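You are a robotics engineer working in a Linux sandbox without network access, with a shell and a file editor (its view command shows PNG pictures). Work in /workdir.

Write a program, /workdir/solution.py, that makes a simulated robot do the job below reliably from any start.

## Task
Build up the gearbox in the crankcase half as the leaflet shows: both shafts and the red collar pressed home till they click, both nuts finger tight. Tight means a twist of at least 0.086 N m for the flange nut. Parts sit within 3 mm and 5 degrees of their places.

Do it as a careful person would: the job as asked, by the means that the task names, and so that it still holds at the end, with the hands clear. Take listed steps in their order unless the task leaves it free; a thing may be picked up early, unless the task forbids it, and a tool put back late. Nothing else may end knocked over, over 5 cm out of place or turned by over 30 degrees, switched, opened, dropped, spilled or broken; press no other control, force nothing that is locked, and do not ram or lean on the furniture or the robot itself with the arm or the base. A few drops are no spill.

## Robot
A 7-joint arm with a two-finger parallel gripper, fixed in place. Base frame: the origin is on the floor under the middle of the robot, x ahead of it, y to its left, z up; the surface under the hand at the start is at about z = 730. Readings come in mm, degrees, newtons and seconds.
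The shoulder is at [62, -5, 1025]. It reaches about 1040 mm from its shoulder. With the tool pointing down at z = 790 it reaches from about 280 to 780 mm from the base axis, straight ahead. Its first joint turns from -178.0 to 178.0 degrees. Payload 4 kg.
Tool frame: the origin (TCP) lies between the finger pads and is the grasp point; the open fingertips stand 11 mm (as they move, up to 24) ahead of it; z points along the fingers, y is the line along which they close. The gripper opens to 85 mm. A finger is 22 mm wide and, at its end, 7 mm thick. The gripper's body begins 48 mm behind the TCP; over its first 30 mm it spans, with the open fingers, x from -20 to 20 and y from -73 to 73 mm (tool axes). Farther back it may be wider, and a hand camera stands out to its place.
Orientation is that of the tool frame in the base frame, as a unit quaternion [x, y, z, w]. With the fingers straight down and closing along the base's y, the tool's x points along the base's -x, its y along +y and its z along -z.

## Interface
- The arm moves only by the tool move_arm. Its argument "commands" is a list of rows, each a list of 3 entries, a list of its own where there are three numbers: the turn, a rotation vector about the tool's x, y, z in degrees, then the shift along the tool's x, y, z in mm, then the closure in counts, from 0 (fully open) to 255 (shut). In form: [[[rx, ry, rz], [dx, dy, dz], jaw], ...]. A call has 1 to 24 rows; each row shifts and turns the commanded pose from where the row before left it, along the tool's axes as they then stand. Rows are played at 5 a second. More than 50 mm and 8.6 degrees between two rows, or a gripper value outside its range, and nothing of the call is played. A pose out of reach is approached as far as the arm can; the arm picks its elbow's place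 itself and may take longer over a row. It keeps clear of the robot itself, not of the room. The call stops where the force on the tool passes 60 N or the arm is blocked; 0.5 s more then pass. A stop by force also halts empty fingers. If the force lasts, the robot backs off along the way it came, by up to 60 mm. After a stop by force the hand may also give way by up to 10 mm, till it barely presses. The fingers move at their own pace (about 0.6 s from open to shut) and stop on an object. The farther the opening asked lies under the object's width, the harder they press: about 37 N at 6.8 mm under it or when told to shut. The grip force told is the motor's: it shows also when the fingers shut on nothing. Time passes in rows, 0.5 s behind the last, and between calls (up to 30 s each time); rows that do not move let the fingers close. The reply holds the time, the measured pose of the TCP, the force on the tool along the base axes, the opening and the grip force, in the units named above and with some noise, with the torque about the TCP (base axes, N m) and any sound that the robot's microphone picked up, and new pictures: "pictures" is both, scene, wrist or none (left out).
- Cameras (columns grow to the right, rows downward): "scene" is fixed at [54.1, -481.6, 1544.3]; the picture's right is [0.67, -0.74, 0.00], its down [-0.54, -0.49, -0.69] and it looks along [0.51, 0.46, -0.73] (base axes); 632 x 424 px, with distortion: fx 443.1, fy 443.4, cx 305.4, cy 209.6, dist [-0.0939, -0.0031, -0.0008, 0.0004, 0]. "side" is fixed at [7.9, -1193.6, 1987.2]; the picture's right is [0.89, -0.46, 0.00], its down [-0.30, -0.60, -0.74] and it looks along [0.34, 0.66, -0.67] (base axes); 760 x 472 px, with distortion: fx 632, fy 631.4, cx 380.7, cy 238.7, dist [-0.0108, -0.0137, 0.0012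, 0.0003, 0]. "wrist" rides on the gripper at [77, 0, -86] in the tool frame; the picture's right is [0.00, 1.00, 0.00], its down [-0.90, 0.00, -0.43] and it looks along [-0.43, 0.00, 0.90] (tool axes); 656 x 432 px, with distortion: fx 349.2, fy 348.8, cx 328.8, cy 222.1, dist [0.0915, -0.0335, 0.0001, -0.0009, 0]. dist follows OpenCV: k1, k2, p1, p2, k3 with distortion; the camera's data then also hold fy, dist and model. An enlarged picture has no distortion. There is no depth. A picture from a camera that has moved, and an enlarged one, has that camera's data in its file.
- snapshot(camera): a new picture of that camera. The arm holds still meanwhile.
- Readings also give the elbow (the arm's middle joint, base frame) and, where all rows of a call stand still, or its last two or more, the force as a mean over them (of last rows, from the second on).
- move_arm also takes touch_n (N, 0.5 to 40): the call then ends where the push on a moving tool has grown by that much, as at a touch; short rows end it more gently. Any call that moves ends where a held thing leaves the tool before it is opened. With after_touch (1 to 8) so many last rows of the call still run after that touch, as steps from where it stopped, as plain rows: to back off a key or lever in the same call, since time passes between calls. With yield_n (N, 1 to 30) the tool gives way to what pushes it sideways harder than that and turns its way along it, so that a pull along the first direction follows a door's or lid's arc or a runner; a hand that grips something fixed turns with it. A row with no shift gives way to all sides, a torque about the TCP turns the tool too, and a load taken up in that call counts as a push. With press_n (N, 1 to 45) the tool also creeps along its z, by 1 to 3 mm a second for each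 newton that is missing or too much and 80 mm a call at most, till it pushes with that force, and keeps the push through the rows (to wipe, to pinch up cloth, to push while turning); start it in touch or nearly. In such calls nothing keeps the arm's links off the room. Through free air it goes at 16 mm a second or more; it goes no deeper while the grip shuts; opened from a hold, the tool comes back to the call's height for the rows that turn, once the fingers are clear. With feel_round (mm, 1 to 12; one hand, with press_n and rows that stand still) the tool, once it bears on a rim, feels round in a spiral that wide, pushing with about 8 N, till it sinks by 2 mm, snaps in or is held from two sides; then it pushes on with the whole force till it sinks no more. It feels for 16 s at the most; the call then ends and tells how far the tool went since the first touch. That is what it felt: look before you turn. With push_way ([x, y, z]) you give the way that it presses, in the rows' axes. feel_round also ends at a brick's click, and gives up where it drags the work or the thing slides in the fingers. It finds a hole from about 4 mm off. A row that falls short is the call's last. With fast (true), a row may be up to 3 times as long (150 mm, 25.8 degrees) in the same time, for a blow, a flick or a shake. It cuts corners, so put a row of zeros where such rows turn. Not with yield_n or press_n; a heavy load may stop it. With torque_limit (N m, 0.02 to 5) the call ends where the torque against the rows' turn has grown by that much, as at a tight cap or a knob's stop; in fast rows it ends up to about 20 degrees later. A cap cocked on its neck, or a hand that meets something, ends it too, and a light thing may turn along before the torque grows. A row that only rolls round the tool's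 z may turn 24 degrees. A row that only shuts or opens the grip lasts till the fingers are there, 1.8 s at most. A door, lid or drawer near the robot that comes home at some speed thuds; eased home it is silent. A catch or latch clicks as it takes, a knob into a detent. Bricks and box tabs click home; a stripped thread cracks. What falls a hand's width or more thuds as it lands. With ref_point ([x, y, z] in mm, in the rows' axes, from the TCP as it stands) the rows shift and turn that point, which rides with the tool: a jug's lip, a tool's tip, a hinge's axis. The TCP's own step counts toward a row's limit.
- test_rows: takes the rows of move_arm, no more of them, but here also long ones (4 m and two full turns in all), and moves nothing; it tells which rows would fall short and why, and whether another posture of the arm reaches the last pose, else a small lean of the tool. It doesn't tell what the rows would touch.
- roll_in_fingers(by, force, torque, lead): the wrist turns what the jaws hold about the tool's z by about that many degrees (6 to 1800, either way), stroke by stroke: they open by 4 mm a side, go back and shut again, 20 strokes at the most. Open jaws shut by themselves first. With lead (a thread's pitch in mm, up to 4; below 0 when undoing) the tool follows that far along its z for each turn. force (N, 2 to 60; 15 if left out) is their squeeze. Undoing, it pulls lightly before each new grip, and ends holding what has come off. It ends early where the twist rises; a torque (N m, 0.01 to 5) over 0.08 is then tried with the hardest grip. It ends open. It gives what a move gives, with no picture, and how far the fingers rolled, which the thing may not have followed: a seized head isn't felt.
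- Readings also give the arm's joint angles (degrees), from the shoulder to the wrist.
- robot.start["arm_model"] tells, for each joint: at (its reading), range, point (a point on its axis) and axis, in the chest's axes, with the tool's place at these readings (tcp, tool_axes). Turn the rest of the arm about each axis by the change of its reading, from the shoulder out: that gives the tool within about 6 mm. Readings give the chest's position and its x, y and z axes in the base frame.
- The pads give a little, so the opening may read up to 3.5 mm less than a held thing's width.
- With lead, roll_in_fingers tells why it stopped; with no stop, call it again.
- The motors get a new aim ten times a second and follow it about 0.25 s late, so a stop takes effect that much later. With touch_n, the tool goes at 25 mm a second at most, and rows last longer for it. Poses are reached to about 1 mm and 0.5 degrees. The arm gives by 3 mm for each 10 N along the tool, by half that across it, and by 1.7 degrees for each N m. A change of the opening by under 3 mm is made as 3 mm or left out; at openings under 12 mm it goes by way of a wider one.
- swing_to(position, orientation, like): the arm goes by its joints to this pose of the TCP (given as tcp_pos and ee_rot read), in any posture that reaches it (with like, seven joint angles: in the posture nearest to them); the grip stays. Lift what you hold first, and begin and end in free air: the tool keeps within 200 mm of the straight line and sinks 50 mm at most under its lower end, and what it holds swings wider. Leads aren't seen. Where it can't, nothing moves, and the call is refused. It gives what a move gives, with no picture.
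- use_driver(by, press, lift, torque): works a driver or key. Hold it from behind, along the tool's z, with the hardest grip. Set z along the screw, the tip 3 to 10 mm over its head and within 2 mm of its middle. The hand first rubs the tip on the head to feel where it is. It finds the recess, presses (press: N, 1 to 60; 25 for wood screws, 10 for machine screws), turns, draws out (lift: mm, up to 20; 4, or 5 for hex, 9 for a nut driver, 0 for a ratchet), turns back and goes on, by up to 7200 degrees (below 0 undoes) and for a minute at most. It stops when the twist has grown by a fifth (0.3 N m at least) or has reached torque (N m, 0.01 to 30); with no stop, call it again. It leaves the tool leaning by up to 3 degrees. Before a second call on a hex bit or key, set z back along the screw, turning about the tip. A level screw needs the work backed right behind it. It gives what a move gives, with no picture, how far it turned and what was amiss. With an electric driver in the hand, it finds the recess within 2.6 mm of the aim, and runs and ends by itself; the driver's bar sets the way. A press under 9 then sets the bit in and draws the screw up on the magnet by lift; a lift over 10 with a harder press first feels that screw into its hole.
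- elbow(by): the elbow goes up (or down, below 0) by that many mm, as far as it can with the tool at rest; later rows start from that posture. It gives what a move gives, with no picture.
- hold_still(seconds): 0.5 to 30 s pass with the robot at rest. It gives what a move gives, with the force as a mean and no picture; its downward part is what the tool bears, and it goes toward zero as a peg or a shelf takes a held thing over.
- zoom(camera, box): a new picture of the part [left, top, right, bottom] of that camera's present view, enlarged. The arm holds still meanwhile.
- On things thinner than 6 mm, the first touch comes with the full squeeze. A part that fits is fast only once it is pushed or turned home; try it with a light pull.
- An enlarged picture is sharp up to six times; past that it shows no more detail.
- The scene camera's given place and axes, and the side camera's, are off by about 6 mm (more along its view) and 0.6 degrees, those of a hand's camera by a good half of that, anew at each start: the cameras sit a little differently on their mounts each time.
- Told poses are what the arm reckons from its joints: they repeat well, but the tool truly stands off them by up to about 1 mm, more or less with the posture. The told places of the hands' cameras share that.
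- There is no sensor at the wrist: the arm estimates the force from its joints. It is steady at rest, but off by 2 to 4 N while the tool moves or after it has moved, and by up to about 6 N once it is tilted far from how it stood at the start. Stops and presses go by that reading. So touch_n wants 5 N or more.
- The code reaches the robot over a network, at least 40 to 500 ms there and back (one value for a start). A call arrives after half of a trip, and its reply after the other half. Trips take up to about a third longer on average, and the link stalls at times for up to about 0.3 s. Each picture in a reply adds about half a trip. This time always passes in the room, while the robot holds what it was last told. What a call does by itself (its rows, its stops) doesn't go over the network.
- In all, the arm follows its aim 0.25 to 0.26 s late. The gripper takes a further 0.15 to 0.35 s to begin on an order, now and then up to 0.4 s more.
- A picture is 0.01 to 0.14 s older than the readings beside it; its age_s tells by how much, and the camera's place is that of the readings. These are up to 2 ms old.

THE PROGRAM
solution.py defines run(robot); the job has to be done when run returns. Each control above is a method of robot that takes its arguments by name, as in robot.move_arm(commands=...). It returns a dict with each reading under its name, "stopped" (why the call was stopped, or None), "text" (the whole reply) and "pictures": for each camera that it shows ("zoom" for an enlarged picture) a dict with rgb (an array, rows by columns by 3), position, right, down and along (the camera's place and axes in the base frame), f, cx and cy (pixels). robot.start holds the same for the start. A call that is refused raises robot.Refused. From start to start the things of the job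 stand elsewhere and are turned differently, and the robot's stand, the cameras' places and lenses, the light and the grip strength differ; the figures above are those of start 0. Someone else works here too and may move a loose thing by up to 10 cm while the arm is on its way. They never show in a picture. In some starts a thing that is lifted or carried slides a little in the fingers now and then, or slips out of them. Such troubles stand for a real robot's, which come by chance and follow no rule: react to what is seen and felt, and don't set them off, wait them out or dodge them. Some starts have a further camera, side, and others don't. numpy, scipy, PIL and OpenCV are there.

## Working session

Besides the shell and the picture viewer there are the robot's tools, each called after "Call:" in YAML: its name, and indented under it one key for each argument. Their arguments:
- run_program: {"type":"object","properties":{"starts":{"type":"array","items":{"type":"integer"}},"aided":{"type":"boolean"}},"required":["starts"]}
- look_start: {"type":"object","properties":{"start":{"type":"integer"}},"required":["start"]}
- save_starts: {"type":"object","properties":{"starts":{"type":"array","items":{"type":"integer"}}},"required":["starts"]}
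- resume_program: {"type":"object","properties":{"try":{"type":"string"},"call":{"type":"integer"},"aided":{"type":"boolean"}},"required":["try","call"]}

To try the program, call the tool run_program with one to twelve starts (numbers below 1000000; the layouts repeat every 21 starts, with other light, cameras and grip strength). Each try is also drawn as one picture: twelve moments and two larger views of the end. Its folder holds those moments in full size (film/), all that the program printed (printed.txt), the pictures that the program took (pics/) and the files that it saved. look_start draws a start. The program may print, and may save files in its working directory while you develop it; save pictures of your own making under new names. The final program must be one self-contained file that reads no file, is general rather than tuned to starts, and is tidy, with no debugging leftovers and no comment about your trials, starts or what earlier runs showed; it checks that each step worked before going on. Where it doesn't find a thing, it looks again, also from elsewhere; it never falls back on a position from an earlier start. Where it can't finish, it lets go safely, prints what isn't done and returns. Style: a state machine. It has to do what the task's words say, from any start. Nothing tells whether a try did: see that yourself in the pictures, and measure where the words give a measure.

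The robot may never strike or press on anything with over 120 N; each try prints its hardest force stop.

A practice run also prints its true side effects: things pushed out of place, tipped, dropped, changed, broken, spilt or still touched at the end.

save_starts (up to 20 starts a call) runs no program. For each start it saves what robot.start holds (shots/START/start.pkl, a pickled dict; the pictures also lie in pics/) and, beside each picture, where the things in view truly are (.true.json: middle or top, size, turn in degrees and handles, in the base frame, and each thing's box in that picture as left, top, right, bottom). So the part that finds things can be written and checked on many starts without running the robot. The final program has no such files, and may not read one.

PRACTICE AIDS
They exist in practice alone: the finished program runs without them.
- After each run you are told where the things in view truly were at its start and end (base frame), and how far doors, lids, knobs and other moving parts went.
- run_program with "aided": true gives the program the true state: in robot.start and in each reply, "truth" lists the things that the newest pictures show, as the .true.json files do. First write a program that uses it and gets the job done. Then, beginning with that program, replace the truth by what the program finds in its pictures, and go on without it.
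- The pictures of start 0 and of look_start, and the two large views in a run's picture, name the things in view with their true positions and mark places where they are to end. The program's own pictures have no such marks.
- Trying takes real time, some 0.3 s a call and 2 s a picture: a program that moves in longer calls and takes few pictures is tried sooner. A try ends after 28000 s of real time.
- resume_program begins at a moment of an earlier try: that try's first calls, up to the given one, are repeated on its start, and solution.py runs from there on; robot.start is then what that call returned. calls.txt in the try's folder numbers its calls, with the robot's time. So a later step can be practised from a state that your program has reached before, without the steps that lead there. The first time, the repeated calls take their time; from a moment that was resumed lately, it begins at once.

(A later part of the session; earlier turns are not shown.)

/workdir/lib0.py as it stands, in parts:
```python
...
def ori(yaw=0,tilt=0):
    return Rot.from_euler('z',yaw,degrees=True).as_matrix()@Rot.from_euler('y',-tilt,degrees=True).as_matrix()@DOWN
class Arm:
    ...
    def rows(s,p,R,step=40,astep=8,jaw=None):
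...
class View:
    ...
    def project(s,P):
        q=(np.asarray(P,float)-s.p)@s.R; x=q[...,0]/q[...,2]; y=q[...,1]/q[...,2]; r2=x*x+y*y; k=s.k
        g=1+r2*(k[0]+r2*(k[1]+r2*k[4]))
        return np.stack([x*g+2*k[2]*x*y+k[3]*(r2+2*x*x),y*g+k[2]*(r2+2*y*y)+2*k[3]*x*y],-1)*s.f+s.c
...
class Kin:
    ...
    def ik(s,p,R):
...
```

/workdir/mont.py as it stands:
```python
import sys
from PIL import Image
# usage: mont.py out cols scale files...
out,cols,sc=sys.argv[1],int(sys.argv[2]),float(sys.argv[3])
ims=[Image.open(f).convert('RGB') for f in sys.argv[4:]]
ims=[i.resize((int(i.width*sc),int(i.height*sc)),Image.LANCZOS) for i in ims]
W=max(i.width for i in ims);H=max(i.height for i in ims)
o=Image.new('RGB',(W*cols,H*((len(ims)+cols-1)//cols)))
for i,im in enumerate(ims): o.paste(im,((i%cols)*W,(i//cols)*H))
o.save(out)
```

View /workdir/my/a.png

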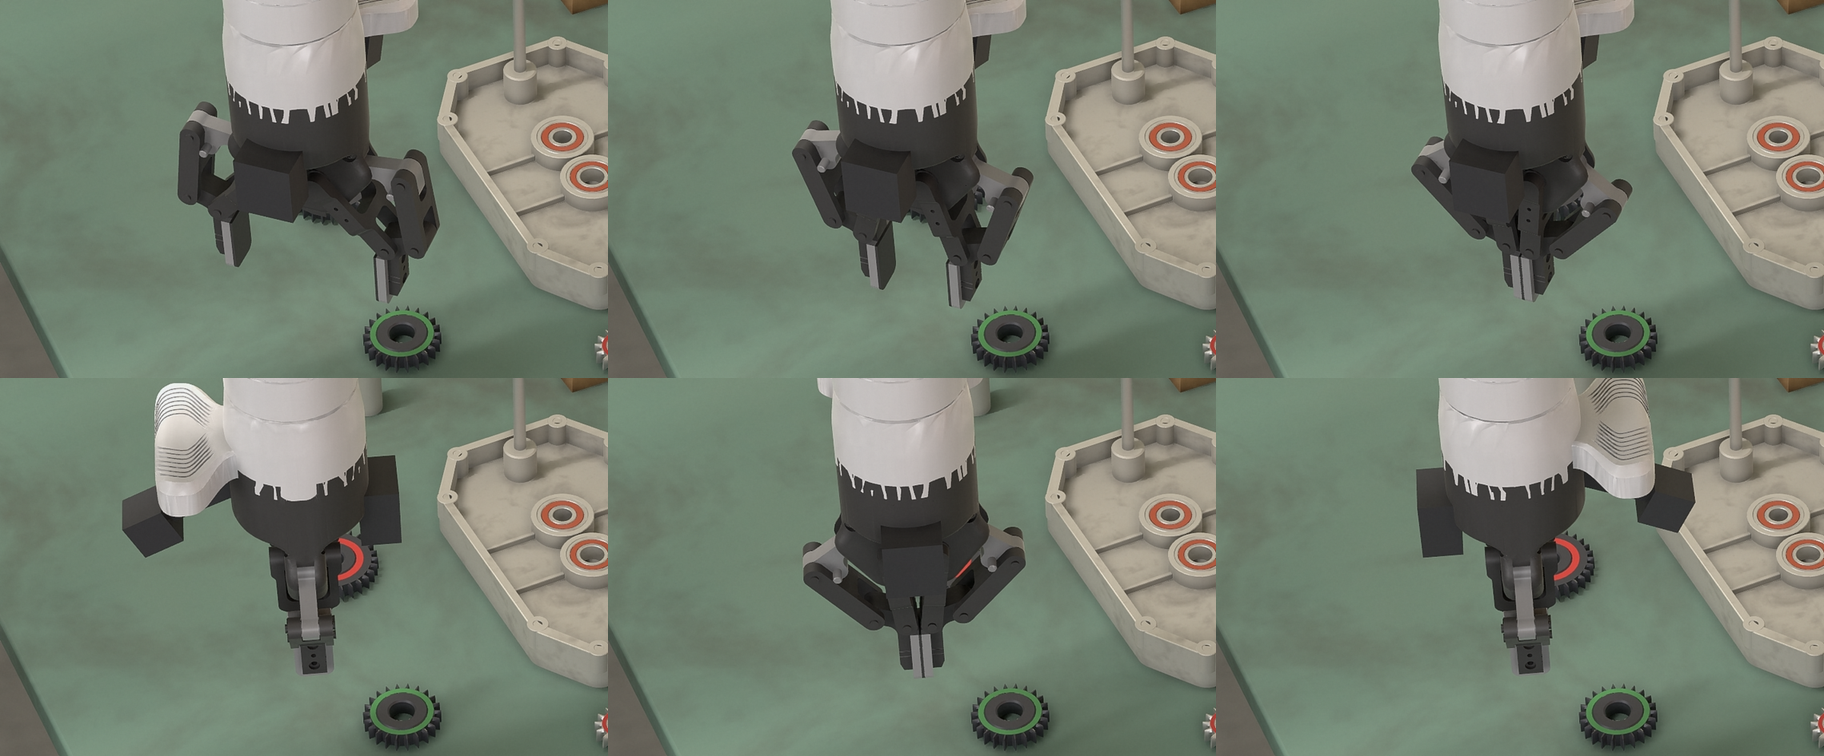

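```bash
cd /workdir && cat > lib1.py <<'E'
BIAS=np.array([-.72,.62,.1])
def tip(w): return float(np.interp(w,[0,18.5,35,60,85],[24,24.2,22.8,18.9,10.8]))
def jaw(w): return int(round(np.interp(w,[0,17.9,34.7,52.1,68.9,85],[255,200,150,100,50,0])))
class X:
    def __init__(s,robot,K=None):
        s.r=robot; s.j=0; s.take(robot.start); s.K=Kin(robot.start if K is None else K)
    def take(s,r):
        s.last=r; s.p=np.array(r['tcp_pos'])-BIAS; s.R=Rot.from_quat(r['ee_rot']).as_matrix(); return r
    def log(s,tag):
        r=s.last; extra={k:v for k,v in r.items() if k not in('stopped','text','time_s','tcp_pos','ee_rot','force','ft_torque','gripper_width','grip_force','joint angles','elbow','chest position','chest axes','pictures','truth',"joints allow a turn about the tool's z of",'mean force')}
        print(f"{tag}: t{r['time_s']} p{s.p.round(1)} F{r['force']} w{r['gripper_width']} g{r['grip_force']} {(r['stopped'] or '')[:70]} {extra or ''}")
    def swing(s,p,R):
        p=np.array(p,float); q,e=s.K.ik(p,R)
        s.take(s.r.swing_to(position=(p+BIAS).tolist(),orientation=Rot.from_matrix(R).as_quat().tolist(),like=q.round(1).tolist())); s.Rc=R
    def go(s,p,R=None,step=30,w=None,**k):
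        R=s.Rc if R is None else R; s.Rc=R
        if w is not None: s.j=jaw(w)
        d=np.array(p,float)-s.p; rv=Rot.from_matrix(s.R.T@R).as_rotvec(degrees=True)
        n=int(min(24,max(1,np.ceil(np.linalg.norm(d)/step),np.ceil(np.linalg.norm(rv)/8)))); rows=[];Rk=s.R
        for i in range(n):
            rows.append([(rv/n).tolist(),(Rk.T@d/n).tolist(),s.j]); Rk=Rk@Rot.from_rotvec(rv/n,degrees=True).as_matrix()
        return s.take(s.r.move_arm(commands=rows,**k))
    def fine(s,p):
        for i in range(4):
            s.go(p)
            if np.linalg.norm((s.p-p)[:2])<.3: break
    def grip(s,w):
        s.j=jaw(w); return s.take(s.r.move_arm(commands=[[[0,0,0],[0,0,0],s.j]]))
    def pic(s,box=(180,130,480,330)): s.r.zoom(camera='wrist',box=list(box))
    def side(s,P=(620,0,800),h=26):
        v=View(pickle.loads(SCENE)); uv=v.project(P); s.r.zoom(camera='scene',box=[int(uv[0]-h*1.5),int(uv[1]-h),int(uv[0]+h*1.5),int(uv[1]+h)])
    def pick(s,xy,w,tipz,yaw,safe=900):
        s.go([s.p[0],s.p[1],max(safe,s.p[2])]) if hasattr(s,'Rc') else None
        s.swing([*xy,safe],ori(yaw)); z=tipz+tip(w)
        s.go([*xy,z+25],w=min(85,w+12)); s.fine([*xy,z]); s.grip(0); s.log('grip')
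E
python3 - <<'E'
import pickle
d=pickle.load(open('/workdir/shots/0/start.pkl','rb')); p=dict(d['pictures']['scene']); p.pop('rgb')
p={k:(v.tolist() if hasattr(v,'tolist') else v) for k,v in p.items()}
open('/workdir/lib1.py','a').write('SCENE=%r\nK0=%r\n'%(pickle.dumps(p),{k:d[k] for k in('arm_model','chest position')}))
E
cat lib0.py lib1.py > solution.py; cat >> solution.py <<'E'
def run(robot):
    x=X(robot); D=np.array([620.7,-20.66]); B=np.array([620.6,21.35])
    for src,dst,top,w,off in (((720.1,183.1),D,856,15,0),((720.0,247.3),B,830,12,1.2)):
        x.pick(src,w,top-28,-90,safe=900); z0=x.p[2]; x.pic()
        x.go([*src,z0+30],step=8); x.log('lift'); x.pic(); x.side(x.p-[0,0,80])
        x.go([670,src[1],z0+60]); x.go([670,src[1],z0+115]); x.swing([*dst,z0+115],ori(-90)); x.go([*dst,z0+30]); x.fine([dst[0]+off,dst[1],z0+25]); x.pic((230,80,430,213)); x.side()
        x.go([dst[0]+off,dst[1],z0-4],step=1.5,touch_n=6); x.log('touch'); print('  rel',x.p[2]-z0); x.side()
        for f in (10,20,30):
            x.take(robot.move_arm(commands=[[[0,0,0],[0,0,0],255]]*8,press_n=f)); x.log('press %d'%f); print('  rel',x.p[2]-z0)
        x.pic(); x.grip(w+12); x.log('open'); x.go([*dst,920]); x.side()
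    G=dict(rb=((574.97,-147.35),31,B,0),rd=((476.22,64.68),59,D,0),yb=((579.86,262.36),37,B,1.0),yd=((612.3,-269.6),53,D,1.0),gb=((662.03,-167.87),43,B,1.8),gd=((460.94,-78.81),47,D,1.8))
    for lv,(n,(src,w,dst,off)) in enumerate(G.items()):
        x.pick(src,w,731.5,-90,safe=910); z0=x.p[2]; x.go([*src,910]); x.pic((200,190,460,363))
        top=858 if dst is D else 832
        x.swing([*dst,910],ori(-90)); x.fine([dst[0]+off,dst[1],z0-730+top+4]); x.log('hover '+n)
        x.go([dst[0]+off,dst[1],z0-730+top-16],step=1.5,touch_n=6); x.log('thread')
        if x.last['stopped']:
            x.side(); x.pic((200,190,460,363))
            x.take(robot.move_arm(commands=[[[0,0,0],[0,0,0],255]]*3,press_n=8,feel_round=3)); x.log('feel')
        zs=max(z0-730+760+12*(lv//2)+1,814)
        x.go([*dst,zs],step=4,touch_n=6); x.log('lower'); x.grip(w+8); x.log('open'); x.go([*dst,910]); x.side(h=18,P=(620,0,785))
E
```

```text
(no output)
```

Call:
run_program:
  starts: [0]

```text
start 0: the program ran to its end; ended at 220 s after 175 calls; force stops 0; side effects: none; picture: runs/006_start0/film.png
truly, at the start (base frame, mm): crankcase half middle [620.0, 0.0, 787.0], turned -90.0 degrees; red ringed bright gear middle [574.0, -148.0, 736.0], turned 20.0 degrees; red ringed dark gear middle [476.0, 64.0, 736.0], turned -113.0 degrees; yellow ringed bright gear middle [580.0, 262.0, 736.0], turned 174.0 degrees; yellow ringed dark gear middle [611.0, -270.0, 736.0], turned -172.0 degrees; green ringed bright gear middle [661.0, -169.0, 736.0], turned -49.0 degrees; green ringed dark gear middle [461.0, -79.0, 736.0], turned -156.0 degrees; blue ringed bright gear middle [836.0, 261.0, 736.0], turned -37.0 degrees; blue ringed dark gear middle [469.0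, -369.0, 736.0], turned 51.0 degrees; small bronze spacer middle [345.0, -211.0, 735.0], turned -144.0 degrees; large bronze spacer middle [626.0, 350.0, 735.0], turned 157.0 degrees; distance tube middle [563.0, 205.0, 757.0], turned -36.0 degrees; distance tube middle [539.0, -351.0, 757.0], turned -66.0 degrees; bearing bridge middle [786.0, 103.0, 735.0], turned -89.0 degrees; black oil seal middle [372.0, -107.0, 734.0], turned 80.0 degrees; front sprocket middle [796.0, -303.0, 735.0], turned 4.0 degrees
truly, at the end (base frame, mm): crankcase half middle [620.0, 0.0, 787.0], turned -90.0 degrees; red ringed bright gear middle [620.0, 21.0, 768.0], turned 14.0 degrees; red ringed dark gear middle [620.0, -21.0, 768.0], turned -110.0 degrees; yellow ringed bright gear middle [621.0, 21.0, 780.0], turned 175.0 degrees; yellow ringed dark gear middle [621.0, -22.0, 780.0], turned -169.0 degrees; green ringed bright gear middle [621.0, 21.0, 792.0], turned -46.0 degrees; green ringed dark gear middle [620.0, -21.0, 792.0], turned -156.0 degrees; blue ringed bright gear middle [836.0, 261.0, 736.0], turned -37.0 degrees; blue ringed dark gear middle [469.0, -369.0, 736.0], turned 51.0 degrees; small bronze spacer middle [345.0, -211.0, 735.0], turned -144.0 degrees; large bronze spacer middle [626.0, 350.0, 735.0], turned 157.0 degrees; distance tube middle [563.0, 205.0, 757.0], turned -36.0 degrees; distance tube middle [539.0, -351.0, 757.0], turned -66.0 degrees; bearing bridge middle [786.0, 103.0, 735.0], turned -89.0 degrees; black oil seal middle [372.0, -107.0, 734.0], turned 80.0 degrees; front sprocket middle [796.0, -303.0, 735.0], turned 4.0 degrees
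 1.8, -0.1] w37.2 g37.0 stopped in row 3: it sank and bears again, or is held from two sides;  {'the tool went since the first touch': [-0.9, -0.7, -59.0], 'stopped in row 3': 'it sank and bears again, or is held from two sides; the commanded pose is now the measured one'}
lower: t139.0 p[621.1  20.9 813.3] F[0.2, 0.7, -0.2] w37.2 g36.7  
open: t140.5 p[620.9  21.1 813.3] F[0.4, 0.6, 0.2] w45.1 g0.0  
grip: t150.8 p[ 612.1 -269.3  751.4] F[-0.7, -0.9, -0.1] w53.2 g36.6  
hover yd: t157.9 p[622.1 -20.8 883.2] F[-1.6, 0.0, -0.2] w53.2 g36.5  
thread: t161.3 p[621.5 -20.8 863.4] F[1.3, -0.4, -1.0] w53.2 g36.9  
lower: t164.5 p[621.  -20.9 813.9] F[0.4, 1.0, 0.1] w53.2 g36.7  
open: t165.7 p[621.  -20.9 814. ] F[0.0, 0.7, 2.0] w60.5 g0.0  
grip: t174.8 p[ 661.8 -168.   753.1] F[-1.1, 0.6, 1.4] w43.1 g36.3  
hover gb: t181.7 p[622.5  21.6 858.8] F[-0.3, 1.0, -1.8] w43.1 g36.7  
thread: t183.3 p[622.3  21.2 856.8] F[-1.9, -0.3, 0.0] w43.1 g36.2 stopped in row 5: the force on the tool changed by as much as was aske {'stopped in row 5': "the force on the tool changed by as much as was asked; the commanded pose now lies on the row's line, as far along as the tool got"}
feel: t189.5 p[621.1  21.  809. ] F[-0.7, 0.7, 2.4] w43.1 g36.7 stopped in row 3: it sank and bears again, or is held from two sides;  {'the tool went since the first touch': [-1.2, -0.3, -47.7], 'stopped in row 3': 'it sank and bears again, or is held from two sides; the commanded pose is now the measured one'}
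lower: t190.5 p[621.1  21.1 813.8] F[1.2, 0.8, -0.6] w43.1 g36.4  
open: t192.0 p[620.9  21.1 813.7] F[1.1, 0.6, 1.1] w50.4 g0.0  
grip: t200.9 p[460.7 -79.  752.8] F[0.2, 1.2, 0.7] w46.8 g36.4  
hover gd: t207.6 p[622.6 -20.8 885.2] F[-1.5, -0.4, 0.5] w46.8 g36.2  
thread: t209.3 p[622.2 -20.5 881.8] F[-2.0, 0.4, 2.1] w46.8 g36.6 stopped in row 6: the force on the tool changed by as much as was aske {'stopped in row 6': "the force on the tool changed by as much as was asked; the commanded pose now lies on the row's line, as far along as the tool got"}
feel: t216.4 p[621.3 -21.1 812.7] F[-0.5, -0.6, 1.8] w46.8 g36.1 stopped in row 3: it sank and bears again, or is held from two sides;  {'the tool went since the first touch': [-0.8, -0.6, -69.1], 'stopped in row 3': 'it sank and bears again, or is held from two sides; the commanded pose is now the measured one'}
lower: t217.2 p[620.7 -20.9 813. ] F[1.1, -1.3, -0.5] w46.8 g36.7  
open: t218.7 p[620.8 -20.7 813.8] F[0.5, -0.8, 1.2] w55.2 g0.1
```

```bash
cd /workdir; R=$(ls -d runs/* | tail -1); cut -c1-260 $R/printed.txt; python3 mont.py my/a.png 5 0.6 $R/pics/*zoom.png
```

```text
grip: t7.8 p[719.9 183.2 853. ] F[-0.7, 0.5, 0.5] w14.8 g36.4  
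lift: t9.3 p[720.1 183.3 882.2] F[0.9, -1.1, -0.7] w14.8 g36.4  
touch: t20.8 p[620.7 -20.8 858.2] F[0.9, 0.3, 1.7] w14.8 g37.1 stopped in row 17: the force on the tool changed by as much as was ask {'stopped in row 17': "the force on the tool changed by as much as was asked; the commanded pose now lies on the row's line, a
  rel 5.199999999999932
press 10: t23.2 p[620.9 -21.2 858.1] F[-0.2, 0.9, 7.8] w14.8 g36.7  
  rel 5.100000000000023
press 20: t25.4 p[621.1 -20.7 856.8] F[-4.0, 1.5, 18.0] w14.8 g36.8  {'heard': 'snap'}
  rel 3.7999999999999545
press 30: t27.6 p[620.9 -21.  842.1] F[-4.5, 0.4, 19.8] w14.8 g36.3  
  rel -10.899999999999977
open: t29.7 p[620.7 -21.  841.8] F[-0.5, 0.0, -0.1] w27.2 g0.1  
grip: t41.3 p[720.7 247.  825.7] F[0.8, 0.9, 0.8] w12.0 g36.8  
lift: t42.8 p[719.8 247.4 856.3] F[-1.0, 0.4, -0.4] w12.0 g37.0  
touch: t54.7 p[621.7  21.5 840.2] F[0.1, 0.8, -1.1] w12.0 g36.6 stopped in row 10: the force on the tool changed by as much as was ask {'stopped in row 10': "the force on the tool changed by as much as was asked; the commanded pose now lies on the row's line, 
  rel 14.5
press 10: t57.0 p[621.6  21.8 830.9] F[-5.2, -1.3, 9.8] w12.0 g37.0  
  rel 5.2000000000000455
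press 20: t59.2 p[622.   21.8 829.7] F[-9.5, -1.5, 19.4] w12.0 g36.7  {'heard': 'snap'}
  rel 4.0
press 30: t61.4 p[621.1  22.4 812.5] F[-10.1, 0.6, 21.5] w12.0 g36.5  
  rel -13.199999999999932
open: t63.6 p[620.9  22.3 812.6] F[-0.1, 0.3, 1.4] w24.9 g0.0  
grip: t73.8 p[ 575.8 -147.4  754.9] F[1.2, 0.1, 0.1] w31.1 g36.5  
hover rb: t80.8 p[620.6  21.9 860.4] F[0.2, -0.5, -0.8] w31.1 g37.3  
thread: t84.2 p[620.5  21.9 840.4] F[0.0, 0.0, 1.0] w31.1 g37.1  
lower: t86.2 p[620.6  21.1 814.8] F[2.5, 2.0, 1.0] w31.1 g37.3  
open: t87.4 p[620.1  20.8 814.5] F[0.6, 0.4, 1.1] w39.2 g0.1  
grip: t95.9 p[476.5  64.7 750.4] F[-0.8, 0.9, 1.5] w59.1 g36.6  
hover rd: t103.3 p[620.3 -20.6 883. ] F[0.5, 0.5, -2.1] w59.1 g36.8  
thread: t106.7 p[620.6 -20.7 862.1] F[2.0, -0.8, -0.6] w59.1 g36.2  
lower: t109.8 p[620.7 -20.5 814.4] F[3.1, -1.4, -0.3] w59.1 g36.7  
open: t111.0 p[619.  -20.5 813.3] F[0.6, -0.1, -0.6] w66.9 g0.1  
grip: t122.3 p[580.1 261.8 754. ] F[0.5, -0.9, -1.0] w37.2 g36.8  
hover yb: t129.6 p[621.8  21.2 859.6] F[1.0, -0.1, 1.5] w37.2 g36.7  
thread: t131.3 p[621.7  21.2 856.9] F[-0.9, -0.3, 2.0] w37.2 g37.0 stopped in row 6: the force on the tool changed by as much as was aske {'stopped in row 6': "the force on the tool changed by as much as was asked; the commanded pose now lies on the row's line
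feel: t137.4 p[620.7  20.4 798. ] F[-0.4, 1.8, -0.1] w37.2 g37.0 stopped in row 3: it sank and bears again, or is held from two sides;  {'the tool went since the first touch': [-0.9, -0.7, -59.0], 'stopped in row 3': 'it sank and bears again, or is held from t
lower: t139.0 p[621.1  20.9 813.3] F[0.2, 0.7, -0.2] w37.2 g36.7  
open: t140.5 p[620.9  21.1 813.3] F[0.4, 0.6, 0.2] w45.1 g0.0  
grip: t150.8 p[ 612.1 -269.3  751.4] F[-0.7, -0.9, -0.1] w53.2 g36.6  
hover yd: t157.9 p[622.1 -20.8 883.2] F[-1.6, 0.0, -0.2] w53.2 g36.5  
thread: t161.3 p[621.5 -20.8 863.4] F[1.3, -0.4, -1.0] w53.2 g36.9  
lower: t164.5 p[621.  -20.9 813.9] F[0.4, 1.0, 0.1] w53.2 g36.7  
open: t165.7 p[621.  -20.9 814. ] F[0.0, 0.7, 2.0] w60.5 g0.0  
grip: t174.8 p[ 661.8 -168.   753.1] F[-1.1, 0.6, 1.4] w43.1 g36.3  
hover gb: t181.7 p[622.5  21.6 858.8] F[-0.3, 1.0, -1.8] w43.1 g36.7  
thread: t183.3 p[622.3  21.2 856.8] F[-1.9, -0.3, 0.0] w43.1 g36.2 stopped in row 5: the force on the tool changed by as much as was aske {'stopped in row 5': "the force on the tool changed by as much as was asked; the commanded pose now lies on the row's line
feel: t189.5 p[621.1  21.  809. ] F[-0.7, 0.7, 2.4] w43.1 g36.7 stopped in row 3: it sank and bears again, or is held from two sides;  {'the tool went since the first touch': [-1.2, -0.3, -47.7], 'stopped in row 3': 'it sank and bears again, or is held from tw
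lower: t190.5 p[621.1  21.1 813.8] F[1.2, 0.8, -0.6] w43.1 g36.4  
open: t192.0 p[620.9  21.1 813.7] F[1.1, 0.6, 1.1] w50.4 g0.0  
grip: t200.9 p[460.7 -79.  752.8] F[0.2, 1.2, 0.7] w46.8 g36.4  
hover gd: t207.6 p[622.6 -20.8 885.2] F[-1.5, -0.4, 0.5] w46.8 g36.2  
thread: t209.3 p[622.2 -20.5 881.8] F[-2.0, 0.4, 2.1] w46.8 g36.6 stopped in row 6: the force on the tool changed by as much as was aske {'stopped in row 6': "the force on the tool changed by as much as was asked; the commanded pose now lies on the row's line,
feel: t216.4 p[621.3 -21.1 812.7] F[-0.5, -0.6, 1.8] w46.8 g36.1 stopped in row 3: it sank and bears again, or is held from two sides;  {'the tool went since the first touch': [-0.8, -0.6, -69.1], 'stopped in row 3': 'it sank and bears again, or is held from t
lower: t217.2 p[620.7 -20.9 813. ] F[1.1, -1.3, -0.5] w46.8 g36.7  
open: t218.7 p[620.8 -20.7 813.8] F[0.5, -0.8, 1.2] w55.2 g0.1  
```

View /workdir/my/a.png

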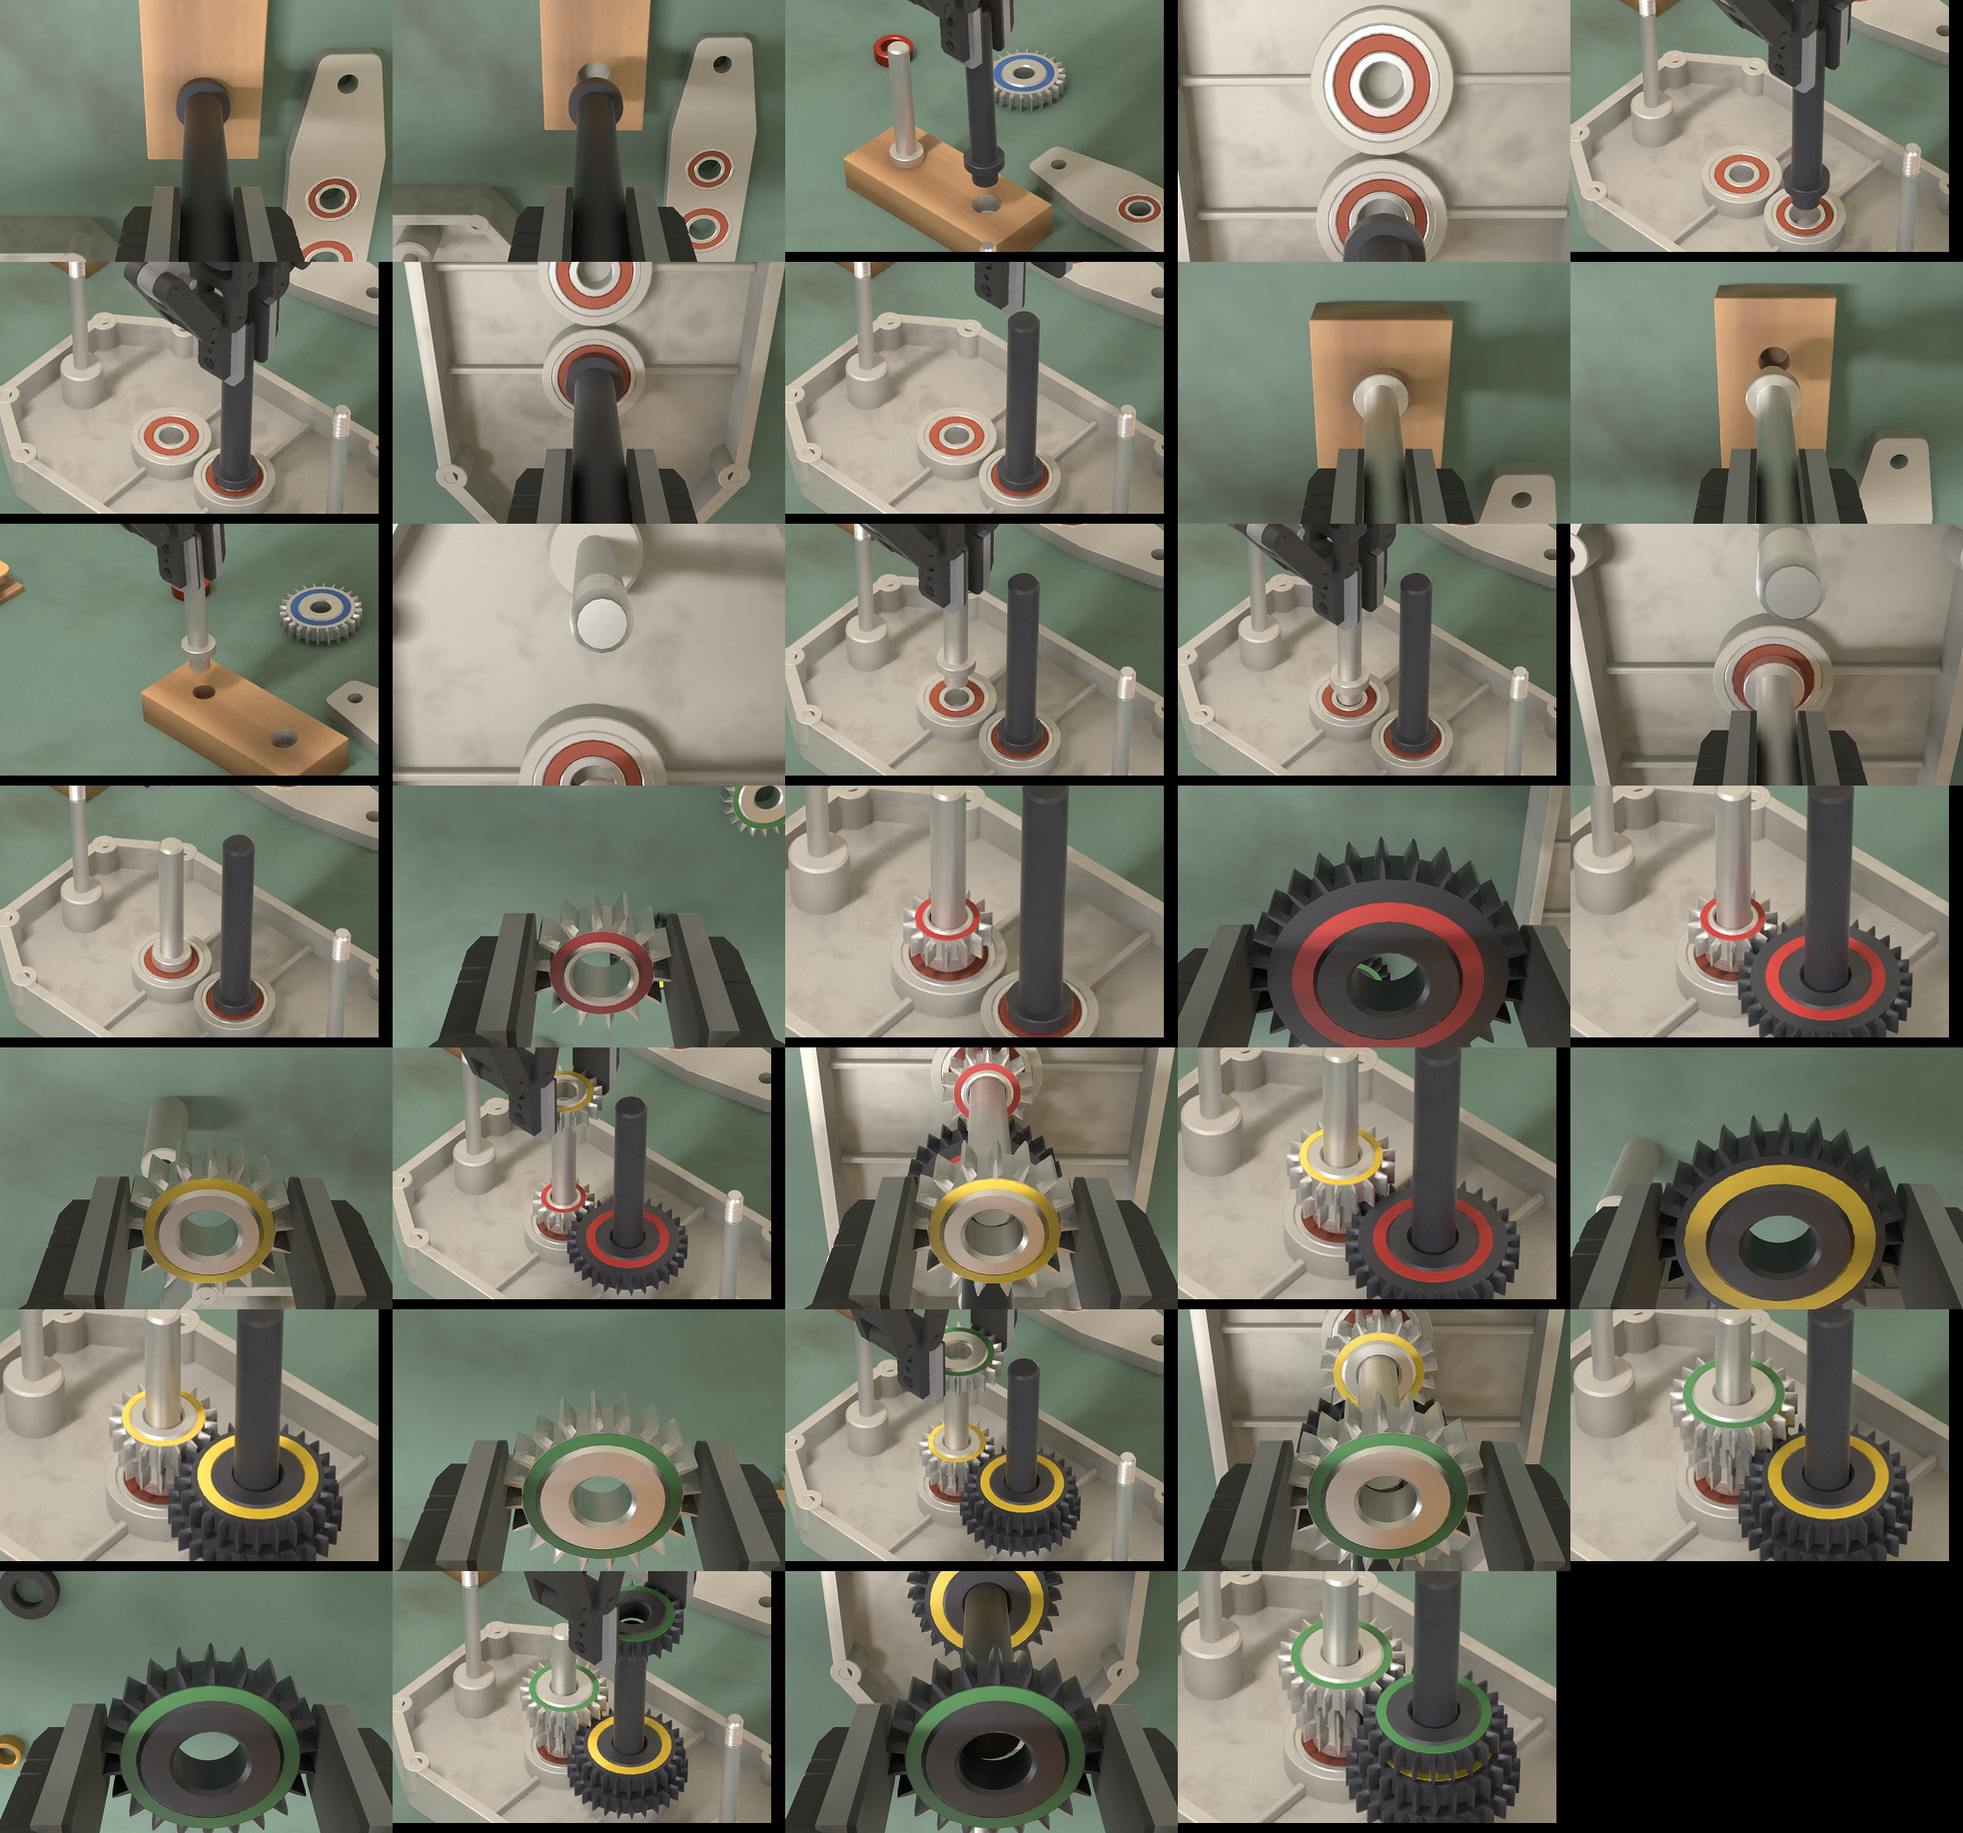

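```bash
cd /workdir && tail -2 runs/006_start0/calls.txt; cat lib0.py lib1.py > solution.py; cat >> solution.py <<'E'
def run(robot):
    robot.start.update(robot.hold_still(seconds=.5))
    x=X(robot,K0); x.Rc=ori(-90); D=np.array([620.7,-20.66]); B=np.array([620.6,21.35]); S1=np.array([620.5,83.2]); S2=np.array([620.9,-82.7])
    def restage(src,w,dst,tilt):
        az=np.degrees(np.arctan2(src[1],src[0]-62)); 
        def pose(xy,az,h):
            R=Rot.from_euler('z',az,degrees=True).as_matrix()@Rot.from_euler('y',-tilt,degrees=True).as_matrix()@ori(-180)
            u=np.array([np.cos(np.radians(az)),np.sin(np.radians(az)),0])
            return np.array([*xy,h])-3*u-R@[-11,0,tip(w)],R
        x.go([x.p[0],x.p[1],930]); p,R=pose(src,az,731.5); x.swing(p+[0,0,150],R); x.go(p+[0,0,25],w=w+12); x.fine(p); x.log('at'); x.pic(); x.grip(0); x.log('grip'); x.go(p+[0,0,150]); x.pic()
        az=np.degrees(np.arctan2(dst[1],dst[0]-62)); p,R=pose(dst,az,731.5); x.swing(p+[0,0,150],R); x.go(p+[0,0,8]); x.go(p-[0,0,2],step=2,touch_n=6); x.log('down'); x.grip(w+12); x.go(p+[0,0,150]); x.pic()
    def put(n,src,w,dst,top,seat,tipz=731.5,lim=0,yaw=-90,safe=910):
        x.pick(src,w,tipz,yaw,safe=safe); z0=x.p[2]; x.go([*src,safe]); x.pic((200,190,460,363))
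        x.swing([*dst,safe],ori(-90)); x.fine([*dst,z0-730+top+4]); x.log('hover '+n)
        x.go([*dst,max(z0-730+top-16,z0-730+seat+1)],step=1.5,touch_n=6); x.log('thread'); print('   bottom',x.p[2]-z0+730)
        if x.last['stopped']:
            x.side(); x.pic((200,190,460,363))
            x.take(robot.move_arm(commands=[[[0,0,0],[0,0,0],255]]*3,press_n=8,feel_round=3)); x.log('feel')
        x.go([*dst,max(z0-730+seat-4,lim)],step=3,touch_n=6); x.log('lower'); print('   bottom',x.p[2]-z0+730)
        return z0
    def leave(w): x.grip(w+8); x.log('open'); x.go([*x.p[:2],910]); x.side(h=26,P=(620,0,810))
    restage((835.45,262.44),51,(500,150),25)
    put('bb',(500,150),51,B,834,798); leave(51)
    put('bd',(470.36,-368.25),39,D,860,798,lim=815); leave(39)
    put('small',(346.5,-210.3),19,B,834,810); leave(19)
    put('large',(625.94,350.84),26,D,860,810); leave(26)
    put('tube',(563,205.5),21,S1,844,765,tipz=765,safe=950,yaw=-180); leave(21)
    put('tube',(540,-350.3),21,S2,844,765,tipz=765,safe=950); leave(21)
    restage((796.04,-301.24),58,(500,-150),20)
    restage((803.72,345.6),25,(450,100),22)
    # bridge, sideways lean
    c=np.array([785.6,103.8]); u=np.array([785.13-786.05,124.78-82.81]); yaw=np.degrees(np.arctan2(u[1],u[0]))-180
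    R0=ori(yaw); n=R0[:,1]; R=Rot.from_rotvec(np.cross([0,0,-1],n)*np.radians(6)).as_matrix()@R0; print(R[:,2])
    p=np.array([*c,731+29*np.sin(np.radians(6))])-R@[0,0,tip(50)]
    x.swing(p+[-30,0,150],R); x.go(p+[0,0,30],w=56); x.fine(p); x.log('at'); x.pic(); x.grip(0); x.log('grip'); x.side(p,h=30); x.go(p+[0,0,20]); x.side(p,h=30); x.go(p+[-20,0,150]); x.pic((100,100,556,404))
    q=p+[-335,-200,0]; x.swing(q+[0,0,150],R); x.go(q+[0,0,12]); x.go(q-[0,0,3],step=2,touch_n=6); x.log('down'); x.grip(58); x.go(q+[0,0,120]); x.go(q+[0,-60,120],R0); x.pic((100,0,556,304))
E
```

```text
174 220.1 s move_arm
175 220.2 s zoom
```

Call:
resume_program:
  try: "006_start0"
  call: 174

```text
start 0: the program ran to its end; ended at 491 s after 178 calls; force stops 0; side effects: none; picture: runs/007_start0/film.png
truly, at the start (base frame, mm): crankcase half middle [620.0, 0.0, 787.0], turned -90.0 degrees; red ringed bright gear middle [574.0, -148.0, 736.0], turned 20.0 degrees; red ringed dark gear middle [476.0, 64.0, 736.0], turned -113.0 degrees; yellow ringed bright gear middle [580.0, 262.0, 736.0], turned 174.0 degrees; yellow ringed dark gear middle [611.0, -270.0, 736.0], turned -172.0 degrees; green ringed bright gear middle [661.0, -169.0, 736.0], turned -49.0 degrees; green ringed dark gear middle [461.0, -79.0, 736.0], turned -156.0 degrees; blue ringed bright gear middle [836.0, 261.0, 736.0], turned -37.0 degrees; blue ringed dark gear middle [469.0, -369.0, 736.0], turned 51.0 degrees; small bronze spacer middle [345.0, -211.0, 735.0], turned -144.0 degrees; large bronze spacer middle [626.0, 350.0, 735.0], turned 157.0 degrees; distance tube middle [563.0, 205.0, 757.0], turned -36.0 degrees; distance tube middle [539.0, -351.0, 757.0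], turned -66.0 degrees; bearing bridge middle [786.0, 103.0, 735.0], turned -89.0 degrees; black oil seal middle [372.0, -107.0, 734.0], turned 80.0 degrees; front sprocket middle [796.0, -303.0, 735.0], turned 4.0 degrees
truly, at the end (base frame, mm): crankcase half middle [620.0, 0.0, 787.0], turned -90.0 degrees; red ringed bright gear middle [620.0, 21.0, 768.0], turned 14.0 degrees; red ringed dark gear middle [620.0, -21.0, 768.0], turned -110.0 degrees; yellow ringed bright gear middle [621.0, 21.0, 780.0], turned 175.0 degrees; yellow ringed dark gear middle [621.0, -22.0, 780.0], turned -169.0 degrees; green ringed bright gear middle [621.0, 21.0, 792.0], turned -46.0 degrees; green ringed dark gear middle [620.0, -21.0, 792.0], turned -156.0 degrees; blue ringed bright gear middle [620.0, 21.0, 804.0], turned -37.0 degrees; blue ringed dark gear middle [621.0, -21.0, 804.0], turned 51.0 degrees; small bronze spacer middle [620.0, 21.0, 815.0], turned -144.0 degrees; large bronze spacer middle [620.0, -22.0, 815.0], turned 157.0 degrees; distance tube middle [620.0, 82.0, 793.0], turned 53.0 degrees; distance tube middle [620.0, -83.0, 793.0], turned -67.0 degrees; bearing bridge middle [450.0, -97.0, 738.0], turned -89.0 degrees; black oil seal middle [372.0, -107.0, 734.0], turned 80.0 degrees; front sprocket middle [501.0, -151.0, 737.0], turned 7.0 degrees
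 tool changed by as much as was asked; the commanded pose now lies on the row's line, as far along as the tool got"}
   bottom 809.5999999999999
open: t351.5 p[620.6 -20.4 835.2] F[0.4, 0.1, 0.9] w34.7 g0.0  
grip: t366.2 p[562.4 205.9 789.1] F[0.6, 2.0, 0.8] w20.7 g37.0  
hover tube: t375.9 p[620.4  83.4 906.6] F[0.5, 1.9, 1.3] w20.7 g36.5  
thread: t379.3 p[620.2  83.2 887.1] F[-0.1, 1.0, 0.5] w20.7 g36.8  
   bottom 828.0
lower: t384.7 p[620.6  83.  825.2] F[0.4, 1.8, -0.3] w20.7 g36.6 stopped in row 23: the force on the tool changed by as much as was ask {'stopped in row 23': "the force on the tool changed by as much as was asked; the commanded pose now lies on the row's line, as far along as the tool got"}
   bottom 766.0999999999999
open: t385.7 p[620.4  83.3 825. ] F[-0.4, 2.2, -0.5] w29.7 g0.1  
grip: t394.7 p[ 540.  -350.7  789. ] F[0.2, 1.9, 1.2] w20.7 g37.1  
hover tube: t402.3 p[620.7 -83.3 906.1] F[-0.7, 0.1, 0.5] w20.7 g36.7  
thread: t405.5 p[621.1 -83.1 887.2] F[1.0, 0.0, 0.1] w20.7 g36.8  
   bottom 828.1999999999999
lower: t410.9 p[621.2 -82.8 825.1] F[0.4, 0.9, 1.3] w20.7 g36.6 stopped in row 23: the force on the tool changed by as much as was ask {'stopped in row 23': "the force on the tool changed by as much as was asked; the commanded pose now lies on the row's line, as far along as the tool got"}
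   bottom 766.1
open: t412.1 p[621.2 -82.8 825.1] F[0.9, 0.9, 0.8] w29.7 g0.0  
at: t424.2 p[ 796.5 -301.4  753.3] F[-0.3, 0.4, -0.4] w69.7 g0.1  
grip: t426.1 p[ 796.6 -301.4  753.7] F[-0.1, 0.5, -0.5] w58.5 g36.3  
down: t435.7 p[ 501.8 -150.9  753.3] F[0.0, 0.0, 3.9] w58.5 g36.4  
at: t447.9 p[802.2 345.  758.2] F[0.9, 3.2, -0.8] w37.2 g0.0  
grip: t450.0 p[802.4 345.  757.9] F[1.3, 3.8, 1.8] w24.1 g37.4  
down: t460.7 p[449.4  99.2 758. ] F[1.6, 1.6, 1.0] w24.1 g36.1 stopped in row 5: the force on the tool changed by as much as was aske {'stopped in row 5': "the force on the tool changed by as much as was asked; the commanded pose now lies on the row's line, as far along as the tool got"}
[ 0.10450336  0.00229076 -0.9945219 ]
at: t474.0 p[784.1 104.6 755.6] F[1.4, 1.2, -1.1] w56.3 g0.1  
grip: t475.8 p[784.2 104.1 755.7] F[0.0, 0.5, 0.4] w46.5 g36.8  
down: t486.4 p[449.3 -95.9 759.5] F[-1.6, 1.8, -0.5] w46.5 g36.2 stopped in row 6: the force on the tool changed by as much as was aske {'stopped in row 6': "the force on the tool changed by as much as was asked; the commanded pose now lies on the row's line, as far along as the tool got"}
```

```bash
cd /workdir; R=$(ls -d runs/* | tail -1); cut -c1-130 $R/printed.txt; python3 mont.py my/a.png 6 0.5 $R/pics/*zoom.png
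```

```text
at: t232.2 p[833.7 261.9 754.9] F[1.5, 0.6, 0.3] w62.4 g0.0  
grip: t234.1 p[833.7 261.9 754.9] F[1.5, 0.6, 0.4] w51.2 g36.6  
down: t244.8 p[499.6 149.1 755. ] F[0.1, 1.1, 0.4] w51.2 g36.6 stopped in row 6: the force on the tool changed by as much as was a
grip: t259.4 p[499.4 149.7 752.1] F[-0.6, 0.7, 0.7] w51.2 g36.5  
hover bb: t266.5 p[620.9  21.6 861.1] F[0.2, 0.9, -1.8] w51.2 g35.9  
thread: t270.1 p[621.4  21.6 840.1] F[-0.2, 0.0, 1.1] w51.2 g37.0  
   bottom 818.0
lower: t272.8 p[620.9  21.5 819.9] F[0.4, 0.2, 0.8] w51.2 g36.4 stopped in row 9: the force on the tool changed by as much as was 
   bottom 797.8
open: t274.0 p[620.9  21.5 819.9] F[0.7, 0.2, 0.5] w58.5 g0.0  
grip: t285.7 p[ 469.8 -367.9  754.1] F[-1.0, -0.1, 0.3] w38.9 g36.7  
hover bd: t293.8 p[620.8 -20.6 888. ] F[-1.3, 0.6, -1.1] w38.9 g37.2  
thread: t297.2 p[621.1 -20.8 868.8] F[0.9, 1.5, 1.0] w38.9 g36.2  
   bottom 844.6999999999999
lower: t301.4 p[621.2 -20.7 821.7] F[-1.1, 0.5, 1.7] w38.9 g36.8 stopped in row 17: the force on the tool changed by as much as wa
   bottom 797.5999999999999
open: t302.6 p[621.3 -20.8 821.8] F[-0.7, 0.6, 1.3] w47.3 g0.0  
grip: t313.3 p[ 346.7 -210.7  755.5] F[0.9, 0.3, 1.6] w18.8 g36.5  
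hover small: t321.4 p[620.4  21.5 863.3] F[-0.3, 1.9, -1.5] w18.8 g37.1  
thread: t324.8 p[620.6  21.6 842.3] F[-1.7, 1.7, 0.6] w18.8 g36.7  
   bottom 816.8
lower: t326.2 p[620.7  20.8 835.1] F[-1.6, -0.1, 6.0] w18.8 g36.6  
   bottom 809.6
open: t327.8 p[620.5  20.8 835.1] F[-0.8, 0.3, 1.3] w27.7 g0.0  
grip: t338.4 p[625.9 351.2 755.6] F[0.2, 0.9, -0.1] w25.5 g36.7  
hover large: t343.6 p[620.6 -20.7 888.9] F[0.0, 0.0, 0.7] w25.5 g36.7  
thread: t346.8 p[621.  -20.6 868.8] F[1.2, 0.6, 0.5] w25.5 g36.9  
   bottom 843.1999999999999
lower: t350.3 p[620.6 -20.5 835.2] F[0.4, 0.1, 1.3] w25.5 g36.8 stopped in row 13: the force on the tool changed by as much as was
   bottom 809.5999999999999
open: t351.5 p[620.6 -20.4 835.2] F[0.4, 0.1, 0.9] w34.7 g0.0  
grip: t366.2 p[562.4 205.9 789.1] F[0.6, 2.0, 0.8] w20.7 g37.0  
hover tube: t375.9 p[620.4  83.4 906.6] F[0.5, 1.9, 1.3] w20.7 g36.5  
thread: t379.3 p[620.2  83.2 887.1] F[-0.1, 1.0, 0.5] w20.7 g36.8  
   bottom 828.0
lower: t384.7 p[620.6  83.  825.2] F[0.4, 1.8, -0.3] w20.7 g36.6 stopped in row 23: the force on the tool changed by as much as wa
   bottom 766.0999999999999
open: t385.7 p[620.4  83.3 825. ] F[-0.4, 2.2, -0.5] w29.7 g0.1  
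grip: t394.7 p[ 540.  -350.7  789. ] F[0.2, 1.9, 1.2] w20.7 g37.1  
hover tube: t402.3 p[620.7 -83.3 906.1] F[-0.7, 0.1, 0.5] w20.7 g36.7  
thread: t405.5 p[621.1 -83.1 887.2] F[1.0, 0.0, 0.1] w20.7 g36.8  
   bottom 828.1999999999999
lower: t410.9 p[621.2 -82.8 825.1] F[0.4, 0.9, 1.3] w20.7 g36.6 stopped in row 23: the force on the tool changed by as much as was
   bottom 766.1
open: t412.1 p[621.2 -82.8 825.1] F[0.9, 0.9, 0.8] w29.7 g0.0  
at: t424.2 p[ 796.5 -301.4  753.3] F[-0.3, 0.4, -0.4] w69.7 g0.1  
grip: t426.1 p[ 796.6 -301.4  753.7] F[-0.1, 0.5, -0.5] w58.5 g36.3  
down: t435.7 p[ 501.8 -150.9  753.3] F[0.0, 0.0, 3.9] w58.5 g36.4  
at: t447.9 p[802.2 345.  758.2] F[0.9, 3.2, -0.8] w37.2 g0.0  
grip: t450.0 p[802.4 345.  757.9] F[1.3, 3.8, 1.8] w24.1 g37.4  
down: t460.7 p[449.4  99.2 758. ] F[1.6, 1.6, 1.0] w24.1 g36.1 stopped in row 5: the force on the tool changed by as much as was a
[ 0.10450336  0.00229076 -0.9945219 ]
at: t474.0 p[784.1 104.6 755.6] F[1.4, 1.2, -1.1] w56.3 g0.1  
grip: t475.8 p[784.2 104.1 755.7] F[0.0, 0.5, 0.4] w46.5 g36.8  
down: t486.4 p[449.3 -95.9 759.5] F[-1.6, 1.8, -0.5] w46.5 g36.2 stopped in row 6: the force on the tool changed by as much as was
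```

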